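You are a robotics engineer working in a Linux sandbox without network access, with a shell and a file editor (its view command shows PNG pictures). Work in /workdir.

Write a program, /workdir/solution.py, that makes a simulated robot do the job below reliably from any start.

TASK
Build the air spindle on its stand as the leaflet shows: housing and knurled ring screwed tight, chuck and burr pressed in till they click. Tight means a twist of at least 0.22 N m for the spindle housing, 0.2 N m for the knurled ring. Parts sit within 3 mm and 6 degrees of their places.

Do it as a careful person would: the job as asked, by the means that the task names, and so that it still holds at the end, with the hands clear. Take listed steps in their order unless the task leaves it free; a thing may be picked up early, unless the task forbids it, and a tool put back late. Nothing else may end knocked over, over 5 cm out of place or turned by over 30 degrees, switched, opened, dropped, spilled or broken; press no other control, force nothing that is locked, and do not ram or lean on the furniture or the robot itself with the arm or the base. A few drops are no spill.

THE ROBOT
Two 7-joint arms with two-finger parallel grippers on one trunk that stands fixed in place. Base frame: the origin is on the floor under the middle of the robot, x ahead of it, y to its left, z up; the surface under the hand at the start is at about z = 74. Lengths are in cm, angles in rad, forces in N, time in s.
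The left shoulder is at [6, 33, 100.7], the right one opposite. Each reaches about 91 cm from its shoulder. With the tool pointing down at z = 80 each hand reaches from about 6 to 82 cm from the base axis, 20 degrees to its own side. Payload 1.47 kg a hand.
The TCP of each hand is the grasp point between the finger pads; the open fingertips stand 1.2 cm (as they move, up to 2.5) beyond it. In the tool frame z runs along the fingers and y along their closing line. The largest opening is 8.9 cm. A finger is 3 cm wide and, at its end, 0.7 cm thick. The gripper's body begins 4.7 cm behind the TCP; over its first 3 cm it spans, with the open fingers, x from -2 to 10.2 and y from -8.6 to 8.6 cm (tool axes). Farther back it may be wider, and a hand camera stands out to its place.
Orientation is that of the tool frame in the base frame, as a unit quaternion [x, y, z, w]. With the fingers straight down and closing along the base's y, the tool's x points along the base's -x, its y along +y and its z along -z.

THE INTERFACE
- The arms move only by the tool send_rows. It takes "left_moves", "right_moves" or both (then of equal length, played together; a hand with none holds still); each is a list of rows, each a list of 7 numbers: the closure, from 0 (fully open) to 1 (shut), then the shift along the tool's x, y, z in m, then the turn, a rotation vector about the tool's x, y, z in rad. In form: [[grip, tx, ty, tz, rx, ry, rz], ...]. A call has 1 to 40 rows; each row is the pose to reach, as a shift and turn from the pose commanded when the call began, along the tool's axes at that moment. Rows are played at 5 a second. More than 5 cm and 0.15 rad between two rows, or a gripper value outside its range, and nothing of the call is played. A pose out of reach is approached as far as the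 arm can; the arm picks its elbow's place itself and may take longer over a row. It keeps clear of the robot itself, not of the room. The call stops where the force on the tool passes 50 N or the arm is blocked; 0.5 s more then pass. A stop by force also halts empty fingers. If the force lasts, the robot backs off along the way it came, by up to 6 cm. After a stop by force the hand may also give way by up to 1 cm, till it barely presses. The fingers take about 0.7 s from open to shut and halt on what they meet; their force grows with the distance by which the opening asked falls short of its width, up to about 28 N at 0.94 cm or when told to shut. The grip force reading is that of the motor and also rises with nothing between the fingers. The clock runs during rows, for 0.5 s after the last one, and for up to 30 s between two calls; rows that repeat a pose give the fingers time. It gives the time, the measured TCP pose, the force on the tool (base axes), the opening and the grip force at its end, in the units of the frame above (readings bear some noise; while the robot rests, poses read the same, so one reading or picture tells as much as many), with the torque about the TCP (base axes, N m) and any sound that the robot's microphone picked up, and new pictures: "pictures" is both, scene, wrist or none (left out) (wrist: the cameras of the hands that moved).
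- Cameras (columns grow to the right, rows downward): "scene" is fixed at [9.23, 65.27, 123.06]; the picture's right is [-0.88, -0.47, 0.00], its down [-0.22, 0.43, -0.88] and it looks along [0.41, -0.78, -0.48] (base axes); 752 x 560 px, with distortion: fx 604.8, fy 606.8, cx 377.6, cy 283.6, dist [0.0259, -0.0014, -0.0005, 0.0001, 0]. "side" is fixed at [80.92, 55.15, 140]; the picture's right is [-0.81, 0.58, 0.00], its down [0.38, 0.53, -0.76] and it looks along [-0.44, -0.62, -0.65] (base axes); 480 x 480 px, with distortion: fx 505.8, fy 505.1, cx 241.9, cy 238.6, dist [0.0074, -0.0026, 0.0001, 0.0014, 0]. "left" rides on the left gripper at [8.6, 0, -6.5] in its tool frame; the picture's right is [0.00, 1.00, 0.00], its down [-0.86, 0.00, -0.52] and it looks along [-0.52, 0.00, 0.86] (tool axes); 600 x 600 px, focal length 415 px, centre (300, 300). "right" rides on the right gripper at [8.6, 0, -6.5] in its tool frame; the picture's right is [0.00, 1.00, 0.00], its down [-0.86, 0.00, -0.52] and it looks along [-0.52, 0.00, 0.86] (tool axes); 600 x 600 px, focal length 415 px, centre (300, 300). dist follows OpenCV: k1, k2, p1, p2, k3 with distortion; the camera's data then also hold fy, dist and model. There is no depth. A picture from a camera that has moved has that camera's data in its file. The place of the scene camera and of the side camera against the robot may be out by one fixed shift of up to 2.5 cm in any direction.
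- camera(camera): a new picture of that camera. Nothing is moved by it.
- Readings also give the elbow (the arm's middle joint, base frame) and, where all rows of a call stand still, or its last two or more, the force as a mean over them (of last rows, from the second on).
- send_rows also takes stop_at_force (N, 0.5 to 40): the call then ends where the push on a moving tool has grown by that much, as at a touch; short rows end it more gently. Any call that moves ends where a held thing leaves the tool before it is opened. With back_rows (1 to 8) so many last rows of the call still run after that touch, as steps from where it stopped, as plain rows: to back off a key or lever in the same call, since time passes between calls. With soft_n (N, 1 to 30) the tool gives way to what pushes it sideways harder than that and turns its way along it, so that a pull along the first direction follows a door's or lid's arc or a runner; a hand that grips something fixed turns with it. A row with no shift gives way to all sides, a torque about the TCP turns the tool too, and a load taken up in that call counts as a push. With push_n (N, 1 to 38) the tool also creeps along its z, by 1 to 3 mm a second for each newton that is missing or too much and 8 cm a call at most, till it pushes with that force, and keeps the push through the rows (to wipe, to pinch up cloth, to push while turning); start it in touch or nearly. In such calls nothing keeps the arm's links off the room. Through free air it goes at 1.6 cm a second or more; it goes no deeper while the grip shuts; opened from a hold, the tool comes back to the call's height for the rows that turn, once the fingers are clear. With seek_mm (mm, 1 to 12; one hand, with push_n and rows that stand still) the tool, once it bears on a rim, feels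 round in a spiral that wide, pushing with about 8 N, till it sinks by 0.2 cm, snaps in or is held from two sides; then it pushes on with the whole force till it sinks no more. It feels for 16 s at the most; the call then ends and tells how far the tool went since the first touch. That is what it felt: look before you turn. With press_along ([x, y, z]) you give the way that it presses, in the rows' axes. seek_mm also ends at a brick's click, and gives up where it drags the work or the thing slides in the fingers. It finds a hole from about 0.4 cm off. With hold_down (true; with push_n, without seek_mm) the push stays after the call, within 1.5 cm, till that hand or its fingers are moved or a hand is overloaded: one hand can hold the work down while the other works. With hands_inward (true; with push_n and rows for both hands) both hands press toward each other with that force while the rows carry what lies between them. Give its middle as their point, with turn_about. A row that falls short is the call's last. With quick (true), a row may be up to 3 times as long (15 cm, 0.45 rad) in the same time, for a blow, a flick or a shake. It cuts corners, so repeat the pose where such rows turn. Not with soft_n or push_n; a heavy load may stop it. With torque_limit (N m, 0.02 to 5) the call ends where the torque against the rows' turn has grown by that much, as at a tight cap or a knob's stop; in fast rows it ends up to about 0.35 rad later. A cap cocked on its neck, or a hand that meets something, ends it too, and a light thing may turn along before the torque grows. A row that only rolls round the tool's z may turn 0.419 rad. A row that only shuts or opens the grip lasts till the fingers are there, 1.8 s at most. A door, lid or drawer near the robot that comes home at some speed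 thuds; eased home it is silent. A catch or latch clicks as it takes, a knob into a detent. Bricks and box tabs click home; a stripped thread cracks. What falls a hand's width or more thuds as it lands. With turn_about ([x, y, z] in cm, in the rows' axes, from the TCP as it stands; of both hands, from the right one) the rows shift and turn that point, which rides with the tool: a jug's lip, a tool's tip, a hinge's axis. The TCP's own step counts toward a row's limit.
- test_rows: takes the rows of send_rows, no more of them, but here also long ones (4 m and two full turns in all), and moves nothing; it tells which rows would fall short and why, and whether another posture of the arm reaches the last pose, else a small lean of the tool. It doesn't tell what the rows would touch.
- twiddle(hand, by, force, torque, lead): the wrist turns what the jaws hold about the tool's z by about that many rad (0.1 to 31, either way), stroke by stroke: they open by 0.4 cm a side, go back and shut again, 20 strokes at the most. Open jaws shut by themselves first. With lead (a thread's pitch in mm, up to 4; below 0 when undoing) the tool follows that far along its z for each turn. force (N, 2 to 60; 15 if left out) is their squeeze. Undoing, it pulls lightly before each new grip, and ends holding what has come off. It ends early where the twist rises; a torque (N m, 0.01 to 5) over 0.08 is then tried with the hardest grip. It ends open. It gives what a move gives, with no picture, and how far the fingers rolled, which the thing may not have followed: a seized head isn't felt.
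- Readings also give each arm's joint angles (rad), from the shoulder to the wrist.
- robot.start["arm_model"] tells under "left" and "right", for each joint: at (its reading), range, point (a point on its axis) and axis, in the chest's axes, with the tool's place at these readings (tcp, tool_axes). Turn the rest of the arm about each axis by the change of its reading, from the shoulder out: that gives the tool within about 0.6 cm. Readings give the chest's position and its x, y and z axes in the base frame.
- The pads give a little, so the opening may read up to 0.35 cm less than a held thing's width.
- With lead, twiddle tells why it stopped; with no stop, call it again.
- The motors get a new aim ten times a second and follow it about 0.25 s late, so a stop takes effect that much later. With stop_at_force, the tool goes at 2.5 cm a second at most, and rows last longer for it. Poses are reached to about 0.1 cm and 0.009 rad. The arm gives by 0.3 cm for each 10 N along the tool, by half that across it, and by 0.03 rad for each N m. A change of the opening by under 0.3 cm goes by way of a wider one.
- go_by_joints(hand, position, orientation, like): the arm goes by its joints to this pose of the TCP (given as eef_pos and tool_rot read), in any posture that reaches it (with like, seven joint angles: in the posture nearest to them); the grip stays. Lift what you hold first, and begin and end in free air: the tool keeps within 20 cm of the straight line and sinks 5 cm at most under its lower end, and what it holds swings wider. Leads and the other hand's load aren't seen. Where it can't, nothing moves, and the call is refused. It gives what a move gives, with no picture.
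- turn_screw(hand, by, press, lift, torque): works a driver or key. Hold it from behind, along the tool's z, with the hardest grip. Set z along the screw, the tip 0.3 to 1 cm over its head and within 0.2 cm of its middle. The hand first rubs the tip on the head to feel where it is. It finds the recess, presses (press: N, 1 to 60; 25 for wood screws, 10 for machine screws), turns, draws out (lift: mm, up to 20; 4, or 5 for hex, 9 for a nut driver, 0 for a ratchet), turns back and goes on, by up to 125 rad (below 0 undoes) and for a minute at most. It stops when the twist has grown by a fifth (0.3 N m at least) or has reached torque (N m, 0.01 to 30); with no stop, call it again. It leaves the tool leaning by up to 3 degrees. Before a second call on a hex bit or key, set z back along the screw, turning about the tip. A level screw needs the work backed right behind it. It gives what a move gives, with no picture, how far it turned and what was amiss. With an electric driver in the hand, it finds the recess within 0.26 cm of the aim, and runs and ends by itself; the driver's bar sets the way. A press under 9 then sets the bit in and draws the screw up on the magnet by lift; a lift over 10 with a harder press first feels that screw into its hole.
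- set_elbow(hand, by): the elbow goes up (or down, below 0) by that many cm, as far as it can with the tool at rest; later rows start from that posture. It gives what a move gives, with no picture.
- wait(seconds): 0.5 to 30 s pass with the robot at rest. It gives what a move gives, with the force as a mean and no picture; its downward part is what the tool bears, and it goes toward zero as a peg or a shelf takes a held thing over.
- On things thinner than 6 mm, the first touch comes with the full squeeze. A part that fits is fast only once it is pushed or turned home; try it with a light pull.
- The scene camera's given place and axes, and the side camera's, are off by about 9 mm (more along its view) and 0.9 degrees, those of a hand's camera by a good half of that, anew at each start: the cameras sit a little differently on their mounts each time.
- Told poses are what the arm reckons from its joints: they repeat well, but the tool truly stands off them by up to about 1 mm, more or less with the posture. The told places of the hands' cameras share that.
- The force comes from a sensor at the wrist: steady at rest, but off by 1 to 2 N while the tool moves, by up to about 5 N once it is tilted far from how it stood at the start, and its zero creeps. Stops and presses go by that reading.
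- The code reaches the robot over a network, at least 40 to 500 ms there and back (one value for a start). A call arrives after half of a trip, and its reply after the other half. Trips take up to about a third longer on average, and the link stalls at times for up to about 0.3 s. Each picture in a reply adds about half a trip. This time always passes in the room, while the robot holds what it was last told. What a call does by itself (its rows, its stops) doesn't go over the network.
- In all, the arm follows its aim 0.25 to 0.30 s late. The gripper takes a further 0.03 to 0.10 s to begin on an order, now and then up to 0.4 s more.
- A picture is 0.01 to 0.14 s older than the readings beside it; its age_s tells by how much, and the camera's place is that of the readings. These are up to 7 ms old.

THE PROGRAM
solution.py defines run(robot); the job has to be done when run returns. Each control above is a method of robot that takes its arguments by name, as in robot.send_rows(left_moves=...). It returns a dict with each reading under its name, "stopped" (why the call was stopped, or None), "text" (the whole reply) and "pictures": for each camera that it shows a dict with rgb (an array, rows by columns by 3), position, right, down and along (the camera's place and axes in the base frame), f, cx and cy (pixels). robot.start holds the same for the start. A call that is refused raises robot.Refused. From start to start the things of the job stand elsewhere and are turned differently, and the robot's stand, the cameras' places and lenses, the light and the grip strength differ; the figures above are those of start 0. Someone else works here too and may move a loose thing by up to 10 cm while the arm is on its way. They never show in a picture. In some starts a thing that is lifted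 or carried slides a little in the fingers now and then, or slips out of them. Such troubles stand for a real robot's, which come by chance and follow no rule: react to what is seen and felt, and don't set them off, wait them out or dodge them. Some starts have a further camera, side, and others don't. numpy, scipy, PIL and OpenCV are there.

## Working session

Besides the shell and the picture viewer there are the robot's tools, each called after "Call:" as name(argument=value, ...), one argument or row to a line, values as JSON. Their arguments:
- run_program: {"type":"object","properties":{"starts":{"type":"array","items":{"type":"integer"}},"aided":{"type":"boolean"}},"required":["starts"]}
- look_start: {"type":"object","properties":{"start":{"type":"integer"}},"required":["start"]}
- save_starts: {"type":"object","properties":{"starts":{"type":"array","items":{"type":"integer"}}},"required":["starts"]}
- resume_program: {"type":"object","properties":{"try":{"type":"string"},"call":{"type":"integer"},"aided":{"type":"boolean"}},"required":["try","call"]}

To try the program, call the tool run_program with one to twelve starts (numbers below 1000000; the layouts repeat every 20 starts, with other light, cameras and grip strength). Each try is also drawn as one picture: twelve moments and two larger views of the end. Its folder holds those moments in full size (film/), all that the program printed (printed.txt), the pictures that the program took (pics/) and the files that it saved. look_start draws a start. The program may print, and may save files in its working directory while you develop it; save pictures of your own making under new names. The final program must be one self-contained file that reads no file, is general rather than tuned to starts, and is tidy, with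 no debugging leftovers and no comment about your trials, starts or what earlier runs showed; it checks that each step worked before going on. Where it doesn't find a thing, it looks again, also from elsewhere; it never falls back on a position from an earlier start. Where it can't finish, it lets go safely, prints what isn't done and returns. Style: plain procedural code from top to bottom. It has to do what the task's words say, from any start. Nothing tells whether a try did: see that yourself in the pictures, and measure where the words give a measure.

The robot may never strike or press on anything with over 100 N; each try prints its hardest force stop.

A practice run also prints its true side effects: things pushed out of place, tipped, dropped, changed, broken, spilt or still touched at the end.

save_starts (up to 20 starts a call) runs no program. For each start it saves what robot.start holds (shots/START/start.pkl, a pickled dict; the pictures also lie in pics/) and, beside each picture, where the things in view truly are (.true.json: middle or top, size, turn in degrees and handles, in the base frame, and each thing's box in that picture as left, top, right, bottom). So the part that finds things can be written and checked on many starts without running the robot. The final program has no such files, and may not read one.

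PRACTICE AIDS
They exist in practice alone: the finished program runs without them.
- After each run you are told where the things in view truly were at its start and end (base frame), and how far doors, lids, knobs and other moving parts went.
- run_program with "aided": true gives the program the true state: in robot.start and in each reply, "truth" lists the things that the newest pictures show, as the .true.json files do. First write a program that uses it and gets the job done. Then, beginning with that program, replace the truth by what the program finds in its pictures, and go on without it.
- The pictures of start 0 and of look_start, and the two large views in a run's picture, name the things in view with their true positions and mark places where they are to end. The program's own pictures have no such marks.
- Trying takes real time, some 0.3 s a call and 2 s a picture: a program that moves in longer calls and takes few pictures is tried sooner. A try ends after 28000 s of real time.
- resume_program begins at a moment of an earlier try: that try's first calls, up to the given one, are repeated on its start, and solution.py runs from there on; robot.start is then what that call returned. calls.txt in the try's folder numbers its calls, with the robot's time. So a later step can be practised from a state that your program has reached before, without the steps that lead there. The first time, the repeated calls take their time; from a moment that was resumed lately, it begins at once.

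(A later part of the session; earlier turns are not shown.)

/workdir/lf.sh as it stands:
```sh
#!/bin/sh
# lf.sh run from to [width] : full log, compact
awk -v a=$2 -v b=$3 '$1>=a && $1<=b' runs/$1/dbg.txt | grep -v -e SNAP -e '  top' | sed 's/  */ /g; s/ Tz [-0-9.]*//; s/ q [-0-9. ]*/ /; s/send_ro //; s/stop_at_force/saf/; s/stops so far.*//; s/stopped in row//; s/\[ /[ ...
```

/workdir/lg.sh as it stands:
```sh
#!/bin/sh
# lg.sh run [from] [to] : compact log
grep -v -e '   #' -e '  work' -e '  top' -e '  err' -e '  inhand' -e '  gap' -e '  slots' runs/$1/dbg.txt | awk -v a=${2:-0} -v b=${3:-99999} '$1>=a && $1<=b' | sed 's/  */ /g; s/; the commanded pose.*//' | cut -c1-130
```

View /workdir/v/a.png

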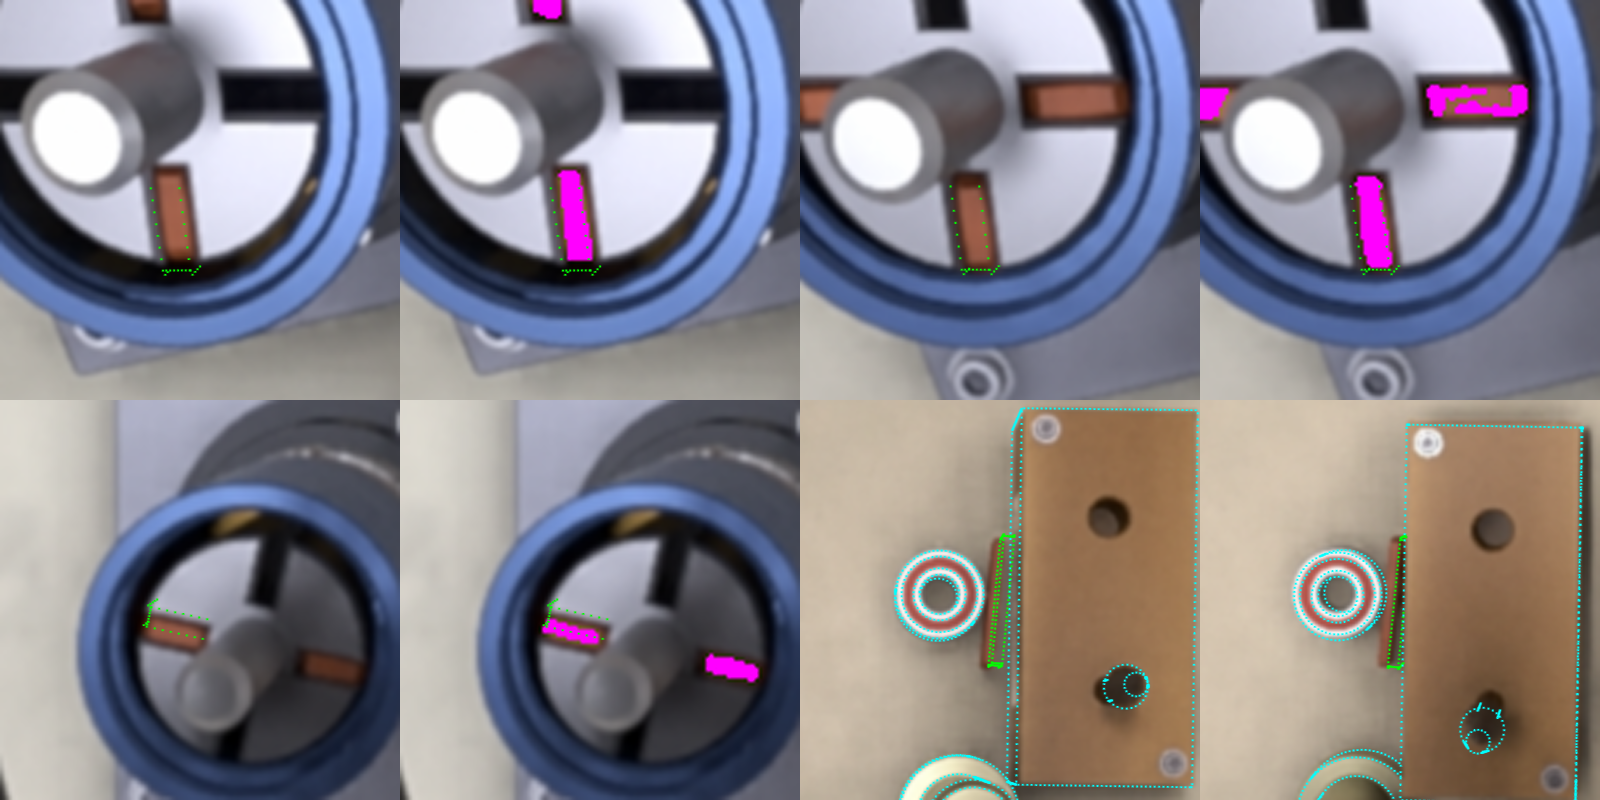

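```bash
cd /workdir; ./lg.sh 016_start24 995 1600 | grep -v SEEN | cut -c1-110 | head -40; echo; ./lg.sh 016_start75 | awk '/burr/{f=1} f' | grep -v SEEN | cut -c1-110 | head -24
```

```text
 997.9 TROUBLE the burr is not seen in its place
1013.5 FOUND burr [ 47.29 -10.94 75.69] up 0.09 score 0.42 views 2
1013.5 PLAN burr right pinch cost 32.1 [ 47.29 -10.94 75.69] roll 146 stretch 50.8 gap 2.4
1046.2 PICK burr right seen [ 45.26 -10.17 75.49] [0.22 0.13 0. ] up 0.09 score 0.37 share 0.66
1052.5 TROUBLE the fingers did not close on the burr
1053.6 PLAN burr right pinch cost 33.2 [ 47.48 -10.91 75.69] roll 118 stretch 45.1 gap 2.7
1075.5 PICK burr right seen [ 44.46 -11.31 75.5 ] [-0.8 -1.14 0.01] up 0.09 score 0.36 share 0.52
1075.5 PLAN burr right pinch cost 23.4 [ 46.8 -11.26 75.7 ] roll 94 stretch 37.6 gap 5.6
1099.4 PICK burr right seen [ 44.24 -11.45 75.5 ] [-0.22 -0.13 0. ] up 0.09 score 0.27 share 0.51
1103.6 PUTDOWN burr [ 42.37 -21. 74.49] up 0.09
1106.1 TROUBLE stopped in row 4 (right hand): the held thing left the tool
1107.2 DROPPED burr [ 46.35 -11.35 81.38]
1129.7 FOUND burr [ 44.67 -11.13 75.69] up 0.09 score 0.66 views 3
1129.7 PLAN burr right pinch cost 23.4 [ 44.67 -11.13 75.69] roll 74 stretch 31.9 gap 3.0
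1157.2 PICK burr right seen [43.19 -9.6 75.49] [ 0.05 -0.23 0. ] up 0.09 score 0.23 share 0.53
1162.4 PUTDOWN burr [ 42.38 -21. 74.49] up 0.09
1165.5 TROUBLE stopped in row 4 (right hand): the held thing left the tool
1166.7 DROPPED burr [ 45.28 -12.54 81.93]
1193.9 FOUND burr [ 44.75 -11. 75.69] up 0.09 score 0.59 views 3
1193.9 PLAN burr right pinch cost 32.5 [ 44.75 -11. 75.69] roll 118 stretch 42.1 gap 2.4
1226.8 PICK burr right seen [43.42 -9.39 75.49] [ 0.23 -0.13 0. ] up 0.09 score 0.38 share 0.69
1233.2 TROUBLE the fingers did not close on the burr
1234.3 PLAN burr right pinch cost 23.1 [ 44.96 -11.15 75.69] roll 74 stretch 32.2 gap 3.0
1257.5 PICK burr right seen [43.16 -9.09 75.49] [-0.26 0.3 0. ] up 0.09 score 0.23 share 0.46
1264.1 TROUBLE the fingers did not close on the burr
1265.3 PLAN burr left pinch cost 34.1 [ 44.56 -10.96 75.69] roll 139 stretch 60.1 gap 3.4
1294.3 PICK burr left seen [42.67 -9.66 75.49] [-0.49 -0.57 0. ] up 0.09 score 0.24 share 0.39
1294.3 PLAN burr left pinch cost 24.9 [ 44.7 -10.81 75.69] roll 133 stretch 59.7 gap 4.7
1316.2 PICK burr left seen [42.62 -9.64 75.49] [-0.05 0.01 -0. ] up 0.09 score 0.21 share 0.46
1320.4 PUTDOWN burr [33.38 -6. 74.49] up 0.09
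1322.7 TROUBLE stopped in row 3 (left hand): the held thing left the tool
1323.8 DROPPED burr [ 44.94 -11.39 79.73]
1342.4 FOUND burr [43.6 -9.8 75.69] up 0.09 score 0.50 views 2
1342.4 TROUBLE no hand can get at the burr
1509.7 FOUND burr [ 54.38 -20.45 77.44] up 1.00 score 0.27 views 12
1509.7 PLAN burr right top cost 0.7 [ 54.38 -20.45 77.44] roll 300 stretch 42.6 gap 2.5
1522.2 PICK burr right seen [ 54.42 -20.41 75.1 ] [0.04 0.05 0. ] up 1.00 score 0.00 share 0.07
1528.6 FOUND burr [43.68 -9.84 75.69] up 0.09 score 0.60 views 2
1528.6 PLAN burr right pinch cost 36.0 [43.68 -9.84 75.69] roll 59 stretch 29.2 gap 4.7
1553.4 PICK burr right seen [41.54 -8.92 75.49] [-0.11 -0.24 0. ] up 0.09 score 0.13 share 0.44

1211.6 PLAN burr right top cost 6.1 [ 74.52 -25.59 77.44] roll 189 stretch 61.4 gap 2.5
1216.6 PICK burr right seen [ 74.56 -25.61 75.1 ] [ 0.04 -0.02 -0. ] up 1.00 score 0.59 share 0.61
1220.3 PUTDOWN burr [53.58 -6. 76.34] up 1.00
1220.3 NOTE test drop row 20
1232.7 TROUBLE test drop
1233.9 DROPPED burr [53.29 -7.79 86.04]
1241.6 FOUND burr [ 52.55 -12.37 74.49] up 0.09 score 0.65 views 2
1241.6 PLAN burr right foot cost 7.7 [ 52.55 -12.37 74.49] roll 260 stretch 42.4 gap 2.0
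1247.8 PICK burr right seen [ 52.93 -14.64 74.29] [ 0.02 0.04 -0. ] up 0.09 score 0.77 share 0.80
1253.0 PUTDOWN burr [53.58 -9. 74.49] up 0.09
1265.0 PLAN burr right foot cost 7.7 [53.58 -9. 74.49] roll 256 stretch 44.5 gap 2.0
1271.2 PICK burr right seen [ 53.95 -11.29 74.29] [ 0.02 0.02 -0. ] up 0.09 score 0.80 share 0.82
1276.5 PUTDOWN burr [53.58 -9. 74.49] up 0.09
1288.6 PLAN burr right foot cost 7.7 [53.58 -9. 74.49] roll 257 stretch 44.5 gap 2.0
1294.5 PICK burr right seen [ 53.96 -11.26 74.29] [ 0.02 0.05 -0. ] up 0.09 score 0.80 share 0.83
1300.0 PUTDOWN burr [53.58 -9. 74.49] up 0.09
1311.6 PLAN burr right foot cost 7.7 [53.58 -9. 74.49] roll 256 stretch 44.5 gap 2.0
1317.5 PICK burr right seen [ 53.91 -11.27 74.29] [ 0.01 0.04 -0. ] up 0.09 score 0.80 share 0.83
1322.7 PUTDOWN burr [53.58 -9. 74.49] up 0.09
1333.2 PLAN burr right foot cost 7.7 [53.58 -9. 74.49] roll 256 stretch 44.5 gap 2.0
1339.2 PICK burr right seen [ 53.82 -11.29 74.29] [-0.08 0.02 -0. ] up 0.09 score 0.83 share 0.84
1344.7 PUTDOWN burr [53.58 -9. 74.49] up 0.09
1354.9 PLAN burr right foot cost 7.7 [53.58 -9. 74.49] roll 255 stretch 44.5 gap 2.0
1361.1 PICK burr right seen [ 53.85 -11.3 74.29] [-0.03 0.02 -0. ] up 0.09 score 0.78 share 0.80
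```

```bash
cd /workdir; for d in runs/016_start*; do echo -n "$(basename $d): test $(grep -c 'NOTE test drop' $d/dbg.txt) all $(grep -c DROPPED $d/dbg.txt); "; done; echo; t=$(grep -m1 'slid down' runs/016_start27/dbg.txt | awk '{print $1}'); ./lf.sh 016_start27 $(echo "$t-9" | bc) $(echo "$t+75" | bc) 170 | grep -v -e ' work' -e SEEN
```

```text
016_start20: test 3 all 4; 016_start22: test 3 all 3; 016_start24: test 4 all 7; 016_start26: test 7 all 7; 016_start27: test 5 all 8; 016_start28: test 8 all 8; 016_start30: test 2 all 2; 016_start32: test 3 all 3; 016_start36: test 7 all 7; 016_start37: test 8 all 9; 016_start39: test 8 all 14; 016_start75: test 6 all 6; bash: bc: command not found
bash: bc: command not found
```

```bash
cd /workdir; grep -n -B3 -A1 'TROUBLE.*blocked' runs/016_start37/dbg.txt runs/016_start24/dbg.txt -h | sed 's/  */ /g' | cut -c1-260 | grep -v -e SNAP -e wait; ./lg.sh 016_start20 | grep -B2 'did not close' | cut -c1-110
```

```text
252- 276.0 #151 send_ro l 40 [55.79, -1.93, 82.07] F [-1.0, 1.5, -2.9] Tz 0.09 gap 4.92 q -0.8 1.5 1.2 2.1 -0.9 0.1 -0.6 the left forearm leant on something, up to 36 N | hardest press of base, trunk or arm so far: 36 N
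253- 286.0 #152 send_ro l 17 [56.81, -2.6, 84.12] F [-1.2, 1.5, -3.3] Tz 0.14 gap 4.92 q -0.8 1.7 1.3 2.0 -1.0 0.2 -0.9 the left forearm leant on something, up to 58 N | hardest press of base, trunk or arm so far: 57 N | stops so far: 1 | stopped in row 6 (lef
254: 287.7 TROUBLE stopped in row 6 (left hand): the arm was blocked (forearm on something outside); the commanded pose is now the measured one
257- 288.8 #154 send_ro l 10 [57.37, -3.34, 84.62] F [-1.2, 1.4, -3.4] Tz 0.11 gap 4.92 q -0.8 1.9 1.4 2.0 -0.9 0.3 -1.3 the left forearm leant on something, up to 31 N | hardest press of base, trunk or arm so far: 57 N | stops so far: 2 | stopped in row 4 (le
258: 290.2 TROUBLE stopped in row 4 (left hand): the arm was blocked (forearm on something outside); the commanded pose is now the measured one
--
979-1690.5 #567 send_ro l 15 [82.2, 36.99, 87.3] F [0.2, 0.6, 0.0] Tz -0.03 gap 2.44 q 0.3 0.9 -0.5 1.3 0.7 0.6 -0.4 
980-1699.5 #568 pic
981-1699.5 #569 send_ro l 4 [83.23, 37.03, 83.74] F [-1.4, -1.0, 4.1] Tz -0.03 gap 2.39 q 0.3 0.9 -0.4 1.3 0.7 0.4 -0.4 stops so far: 1 | stopped in row 4 (left hand): the arm was blocked; the commanded pose is now the measured one
982:1701.7 TROUBLE stopped in row 4 (left hand): the arm was blocked; the commanded pose is now the measured one
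 426.8 PLAN vane right pinch cost 11.0 [ 32.73 -29.34 76.25] roll 140 stretch 19.6 gap 5.2
 433.2 PICK vane right seen [ 31.72 -31.02 76.25] [-0.01 -0.08 0. ] up 0.00 score 0.90 share 0.90
 439.7 TROUBLE the fingers did not close on the vane
--
 450.5 PLAN vane right pinch cost 11.1 [ 33.85 -27.71 76.24] roll 320 stretch 20.9 gap 5.2
 455.7 PICK vane right seen [ 32.91 -29.33 76.24] [-0.01 0.01 -0. ] up -0.00 score 0.82 share 0.82
 461.6 TROUBLE the fingers did not close on the vane
--
 472.4 PLAN vane right pinch cost 11.1 [ 34.71 -27.1 76.24] roll 142 stretch 21.9 gap 5.2
 477.5 PICK vane right seen [ 33.88 -28.77 76.24] [0.01 0.01 0. ] up 0.00 score 0.74 share 0.74
 483.9 TROUBLE the fingers did not close on the vane
--
 495.9 PLAN vane right pinch cost 12.4 [ 36.44 -26.02 74.15] roll 158 stretch 24.8 gap 5.2
 507.3 PICK vane right seen [ 36.09 -27.92 74.15] [-0.04 -0.06 -0. ] up -0.00 score 0.89 share 0.89
 513.0 TROUBLE the fingers did not close on the vane
```

```bash
cd /workdir; awk '$1>=245 && $1<=330' runs/016_start37/dbg.txt | grep -v -e SNAP -e pic -e '  work' | sed 's/  */ /g; s/F \[[^]]*\] Tz [-0-9.]* //; s/send_ro //' | cut -c1-120; cat runs/016_start37/printed.txt | tail -5 | cut -c1-200; grep -n 'slid down' runs/016_start27/dbg.txt
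```

```text
 245.0 gap 4.92 grip [0.07 0.02 3.47] -> [0.03 0. 3.47] 0.64
 245.0 NOTE test drop row 4
 245.0 #134 l 9 [44.32, -0.46, 84.76] gap 3.8 q 1.0 0.3 -0.3 2.0 0.1 0.8 2.3 
 247.8 TROUBLE test drop
 247.8 #135 wait r 0 {'seconds': 0.5} [32.12, -52.07, 98.05] gap 1.68 q -0.9 -0.5 0.2 2.5 0.1 1.2 -1.8 
 248.9 DROPPED bronze plate [44.28 -0.43 84.74]
 248.9 #136 wait r 0 {'seconds': 2} [32.12, -52.07, 98.05] gap 1.68 q -0.9 -0.5 0.2 2.5 0.1 1.2 -1.8 
 251.5 #137 l 18 [32.03, 52.17, 97.75] gap 3.8 q 0.3 -0.7 -0.7 2.5 -0.5 1.3 2.5 
 255.8 #138 go_by_j l 0 {'position': [32.03, 52.17, 97.75], 'orientation': [0.21, 0.978, -0.003, 0.0], 'like': [-0.63, -
 257.5 #139 r 12 [41.15, -8.82, 95.13] gap 8.88 q -0.3 -0.3 0.7 2.4 0.9 1.0 -1.8 
 260.6 #141 r 5 [50.18, 0.13, 95.14] gap 8.88 q -0.3 0.2 0.8 2.1 0.5 0.7 -1.4 
 262.4 SEEN bronze plate ['-0.00/0.16', '0.52/0.18']
 262.4 FOUND bronze plate [50.28 8.04 75.36] up -1.00 score 0.90 views 2
 262.4 PLAN bronze plate left foot cost 3.7 [50.28 8.04 75.36] roll 299 stretch 43.2 gap 6.4
 262.4 #143 r 15 [32.2, -52.13, 98.13] gap 8.88 q -0.9 -0.5 0.2 2.5 0.1 1.2 -1.3 
 267.1 #144 l 13 [50.38, 8.02, 86.66] gap 6.4 q 0.1 0.3 0.4 2.0 -0.1 0.9 2.2 
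 270.4 #146 l 4 [50.28, 8.02, 79.52] gap 6.4 q 0.2 0.4 0.3 2.1 -0.2 0.7 2.2 
 272.1 PICK bronze plate left seen [50.36 8.08 76.72] [ 0.08 0.05 -0. ] up -1.00 score 0.74 share 0.74
 272.1 #148 l 4 {'stop_at_force': 5} [50.45, 8.01, 76.56] gap 6.4 q 0.2 0.5 0.3 2.1 -0.2 0.6 2.2 
 274.7 #149 l 1 [50.42, 8.01, 76.54] gap 4.92 q 0.2 0.5 0.3 2.1 -0.2 0.6 2.2 
 276.0 gap 4.92 grip [-0. -0.02 -0.23] -> [ 0.02 -0.01 -0.23] 0.68
 276.0 #151 l 40 [55.79, -1.93, 82.07] gap 4.92 q -0.8 1.5 1.2 2.1 -0.9 0.1 -0.6 the left forearm leant on something, up
 286.0 #152 l 17 [56.81, -2.6, 84.12] gap 4.92 q -0.8 1.7 1.3 2.0 -1.0 0.2 -0.9 the left forearm leant on something, up 
 287.7 TROUBLE stopped in row 6 (left hand): the arm was blocked (forearm on something outside); the commanded pose is n
 287.7 #153 wait r 0 {'seconds': 0.5} [32.18, -52.12, 98.13] gap 8.88 q -0.9 -0.5 0.2 2.5 0.1 1.2 -1.3 hardest press of 
 288.8 #154 l 10 [57.37, -3.34, 84.62] gap 4.92 q -0.8 1.9 1.4 2.0 -0.9 0.3 -1.3 the left forearm leant on something, up
 290.2 TROUBLE stopped in row 4 (left hand): the arm was blocked (forearm on something outside); the commanded pose is n
 290.2 #155 wait r 0 {'seconds': 0.5} [32.18, -52.11, 98.13] gap 8.88 q -0.9 -0.5 0.2 2.5 0.1 1.2 -1.3 hardest press of 
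 291.3 #156 l 10 [57.29, -5.94, 93.96] gap 4.92 q -0.7 1.9 1.5 1.9 -0.5 0.4 -2.1 the left forearm leant on something, up
 294.1 #157 r 17 [57.33, -29.2, 93.94] gap 6.35 q -0.8 0.7 0.5 1.8 1.1 1.6 -1.6 hardest press of base, trunk or arm so f
 298.2 inhand [-0.03 0. 0. ] 0.53, moved 0.53
 298.2 #159 r 6 [57.18, -12.59, 93.87] gap 6.35 q -0.6 0.7 0.6 1.9 1.3 1.4 -1.7 hardest press of base, trunk or arm so f
 300.5 PASS bronze plate [-0.21 0.03 -0.05] [ 0.1 -0.38 -0. ] 0.61
 300.5 #161 r 9 {'stop_at_force': 4} [57.2, -9.08, 93.84] gap 6.35 q -0.5 0.7 0.6 1.9 1.3 1.3 -1.7 hardest press of base
 303.2 #162 r 1 [57.19, -9.09, 93.84] gap 4.92 q -0.5 0.7 0.6 1.9 1.3 1.3 -1.7 hardest press of base, trunk or arm so fa
 304.4 gap 4.92 grip [-0.01 -0.01 3.38] -> [-0.05 0. 3.38] 0.64
 304.4 #164 l 1 [57.3, -5.94, 93.94] gap 5.67 q -0.7 1.9 1.5 1.9 -0.5 0.4 -2.1 hardest press of base, trunk or arm so fa
 305.7 #165 l 9 [57.34, 13.96, 93.97] gap 5.67 q -1.2 1.8 1.5 2.0 -0.3 0.8 -2.3 hardest press of base, trunk or arm so f
 309.0 #166 l 28 [32.07, 52.01, 98.13] gap 5.67 q -2.7 0.8 2.3 2.4 -0.6 1.4 -1.1 hardest press of base, trunk or arm so 
 315.3 #167 go_by_j l 0 {'position': [32.07, 52.01, 98.13], 'orientation': [0.865, -0.502, -0.002, -0.001], 'like': [-0.
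 320.5 #168 r 28 [45.27, -0.96, 84.61] gap 4.92 q 0.3 0.3 0.4 2.1 -0.1 0.8 -1.3 hardest press of base, trunk or arm so f
 327.1 inhand [-0. -0. -0.] 0.59, moved 0.59
 327.1 err [0.12 0.05]
 327.1 #170 r 12 {'stop_at_force': 6} [45.45, -0.99, 82.02] gap 4.92 q 0.3 0.4 0.4 2.1 -0.2 0.8 -1.3 hardest press of ba
Setback at the bearing: test drop
Setback at the housing: stopped in row 13 (left hand): the held thing left the tool; the commanded pose is now the measured one
Setback at the chuck: test drop
Setback at the burr: test drop
The spindle is built.
140: 165.3 TROUBLE the bronze plate has slid down in the fingers
```

```bash
cd /workdir; ./lf.sh 016_start27 156 215 130 | grep -v -e ' work' -e SEEN -e wait; grep -h 'TROUBLE.*force' runs/016_start27/dbg.txt | cut -c1-150; python3 - <<'E'
import glob,re,numpy as np
for f in sorted(glob.glob('runs/016*/dbg.txt')):
    Q=np.array([list(map(float,m.split())) for m in re.findall(r' q ((?:-?\d\.\d ){7})',open(f).read())]); z=100.7+29.3*np.cos(Q[:,1])-5.25*np.sin(Q[:,1])*np.cos(Q[:,2]); print(f[14:16],np.sort(z)[[0,2,5,10]].round(),end='; ')
E
grep -l leant runs/01*/dbg.txt
```

```text
 157.5 #78 pic
 157.5 PICK bronze plate right seen [39.62 -3.39 73.97] [0.12 -0.04 0. ] up 1.00 score 0.72 share 0.72
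 157.5 #79 r 4 {'saf': 5} [39.58, -3.41, 77.42] F [0.2, -0.1, 0.0] gap 6.41 
 160.0 #80 r 1 [39.62, -3.44, 77.43] F [0.2, 0.0, 0.3] gap 4.93 
 161.4 #81 pic
 161.4 gap 4.93 grip [0.04 0.05 3.48] -> [-0.02 0. 3.48] 0.71
 161.4 #82 r 13 [50.51, -5.92, 84.75] F [0.1, -0.1, 0.1] gap 3.82 
 165.3 #83 pic
 165.3 inhand [0.04 0. 0. ] 0.07, moved 0.31
 165.3 SLID? bronze plate [2.79 -0.01 2.41] 4.2 deg 0.07>0.31
 165.3 TROUBLE the bronze plate has slid down in the fingers
 167.7 DROPPED bronze plate [50.49 -5.91 84.74]
 170.4 #86 r 2 [50.45, -5.93, 84.74] F [-0.2, -0.1, 0.3] gap 3.82  1 (right hand): the held thing left the tool; the commanded pos
 171.3 TROUBLE  1 (right hand): the held thing left the tool; the commanded pose is now the measured one
 172.6 #88 r 2 [50.45, -5.96, 85.96] F [0.0, -0.1, 0.0] gap 3.82 
 173.8 #89 r 6 [46.43, -13.28, 95.07] F [0.0, -0.4, -0.1] gap 8.89 
 175.7 #90 pic
 175.7 #91 r 5 [55.52, -4.24, 95.14] F [-0.1, -0.3, 0.2] gap 8.89 
 177.9 #92 pic
 177.9 FOUND bronze plate [48.96 -6.02 80.47] up 0.47 score 0.59 views 2
 177.9 PLAN bronze plate left foot cost 4.0 [48.96 -6.02 80.47] roll 217 stretch 60.8 gap 6.4
 177.9 #93 r 14 [32.22, -52.18, 97.94] F [0.1, 0.0, 0.0] gap 8.89 
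 197.7 #94 l 16 [50.08, -5.99, 87.03] F [-0.5, 0.1, 0.3] gap 6.44 
 201.7 #95 pic
 201.7 PICK bronze plate left seen [50.62 -5.92 79.83] [0.46 0.05 -0. ] up 0.47 score 0.42 share 0.47
 201.7 #96 l 7 {'saf': 5} [50.42, -5.89, 81.31] F [-0.5, 0.2, 0.5] gap 6.44 
 206.1 #97 l 1 [50.43, -5.99, 81.36] F [0.5, -2.3, 1.1] gap 4.93 
 207.2 #98 pic
 207.2 gap 4.93 grip [0.84 0. 1.26] -> [0.89 -0.01 1.26] 0.26
 207.2 #99 l 18 [50.4, -6.01, 81.4] F [2.7, -2.9, -0.7] gap 4.93 
 209.2 TROUBLE  3 (left hand): the force on the tool passed its limit at 50 N (the readings are from after the stop); the commande
 210.4 #101 l 18 [52.53, -3.03, 85.28] F [-0.8, 0.4, 0.0] gap 3.74 
 213.1 TROUBLE  8 (left hand): the held thing left the tool; the commanded pose is now the measured one
 214.4 DROPPED bronze plate [52.49 -3.07 85.29]
 209.2 TROUBLE stopped in row 3 (left hand): the force on the tool passed its limit at 50 N (the readings are from after the stop); the commanded pose
20 [112. 115. 115. 119.]; 22 [110. 110. 113. 117.]; 24 [ 97. 102. 113. 115.]; 26 [115. 118. 120. 120.]; 27 [110. 114. 115. 115.]; 28 [112. 112. 115. 118.]; 30 [117. 120. 124. 124.]; 32 [ 99. 102. 115. 116.]; 36 [109. 109. 110. 112.]; 37 [ 90.  91. 101. 116.]; 39 [116. 116. 118. 119.]; 75 [ 91.  94. 107. 109.]; runs/016_start37/dbg.txt
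```

```bash
cd /workdir; ./lf.sh 016_start20 433 439.8 120; ./lf.sh 016_start20 507 545 120 | grep -v -e wait -e go_by
```

```text
 433.2 #215 pic
 433.2 PICK vane right seen [31.72 -31.02 76.25] [-0.01 -0.08 0. ] up 0.00 score 0.90 share 0.90
 433.2 #216 r 4 {'saf': 5} [32.7, -29.44, 78.56] F [-0.5, 0.0, -0.1] gap 5.19 
 436.3 #217 r 1 [32.75, -29.41, 78.68] F [-0.3, 0.6, 3.5] gap 0.0 
 438.0 #218 pic
 438.0 #219 r 1 [32.64, -29.44, 78.6] F [-0.7, 0.2, 1.1] gap 4.6 
 439.7 TROUBLE the fingers did not close on the vane
 439.7 #220 wait r 0 {'seconds': 0.5} [32.65, -29.44, 78.61] F [-0.4, -0.3, 0.7] gap 4.6 
 507.3 #258 pic
 507.3 PICK vane right seen [36.09 -27.92 74.15] [-0.04 -0.06 -0. ] up -0.00 score 0.89 share 0.89
 507.3 #259 r 4 {'saf': 5} [37.67, -26.26, 76.54] F [-0.3, -0.2, 0.3] gap 5.19 
 510.0 #260 r 1 [37.68, -26.28, 76.66] F [-0.4, -1.0, 3.3] gap 0.0 
 511.4 #261 pic
 511.4 #262 r 1 [37.66, -26.26, 76.56] F [0.0, -0.3, 1.1] gap 4.6 
 513.0 TROUBLE the fingers did not close on the vane
 514.2 PLAN vane right pinch cost 13.1 [36.42 -26.07 74.15] roll 338 stretch 24.8 gap 5.2
 514.2 #264 r 7 [37.62, -26.27, 86.75] F [-0.3, -0.1, 0.3] gap 4.6 
 516.6 #265 r 25 [37.66, -26.32, 86.71] F [-0.3, -0.2, 0.2] gap 5.19 
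 522.3 #266 pic
 522.3 #267 r 4 [37.75, -26.27, 79.46] F [-0.1, -0.3, 0.3] gap 5.19 
 524.1 #268 pic
 524.1 PICK vane right seen [36.49 -25.99 74.15] [0.4 1.93 -0. ] up -0.00 score 0.82 share 0.82
 524.1 PLAN vane right pinch cost 11.0 [36.78 -24.14 74.15] roll 336 stretch 25.6 gap 5.2
 524.1 #269 r 9 [38.08, -24.27, 86.72] F [-0.1, -0.1, 0.1] gap 5.19 
 527.5 #270 pic
 527.5 #271 r 4 [38.17, -24.35, 79.54] F [-0.1, -0.3, 0.1] gap 5.19 
 529.4 #272 pic
 529.4 PICK vane right seen [36.52 -25.99 74.15] [0.03 0.01 0. ] up -0.00 score 0.78 share 0.78
 529.4 #273 r 4 {'saf': 5} [38.09, -24.27, 76.44] F [-0.2, 0.0, 0.4] gap 5.19 
 532.0 #274 r 1 [38.11, -24.27, 76.47] F [0.2, -0.2, 0.4] gap 3.74 
 534.1 #275 pic
 534.1 gap 3.74 grip [1.27 -1.89 2.33] -> [1.26 -1.88 2.33] 0.31
 534.1 PUTDOWN vane [42.38 -21. 74.15] up -0.00
 534.1 #276 r 8 [43.69, -21.18, 78.5] F [-0.1, -0.2, 0.5] gap 3.74 
 537.5 #277 pic
 537.5 inhand [0.01 -0. 0. ] 0.60, moved 0.94
 537.5 #278 r 11 {'saf': 3.5} [43.62, -21.22, 76.47] F [-0.2, -0.5, 0.2] gap 3.74  10 (right hand): TOUCH
 540.6 #279 r 1 [43.61, -21.22, 76.46] F [0.0, -0.2, 0.4] gap 4.52 
 541.8 PLAN vane right foot cost 2.7 [42.38 -21. 74.15] roll 245 stretch 30.2 gap 2.4
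 541.8 #280 r 7 [43.58, -21.14, 86.83] F [0.1, -0.1, 0.3] gap 4.52 
 544.0 #281 r 14 [42.17, -22.18, 86.96] F [-0.3, -0.4, 0.2] gap 2.42 
```

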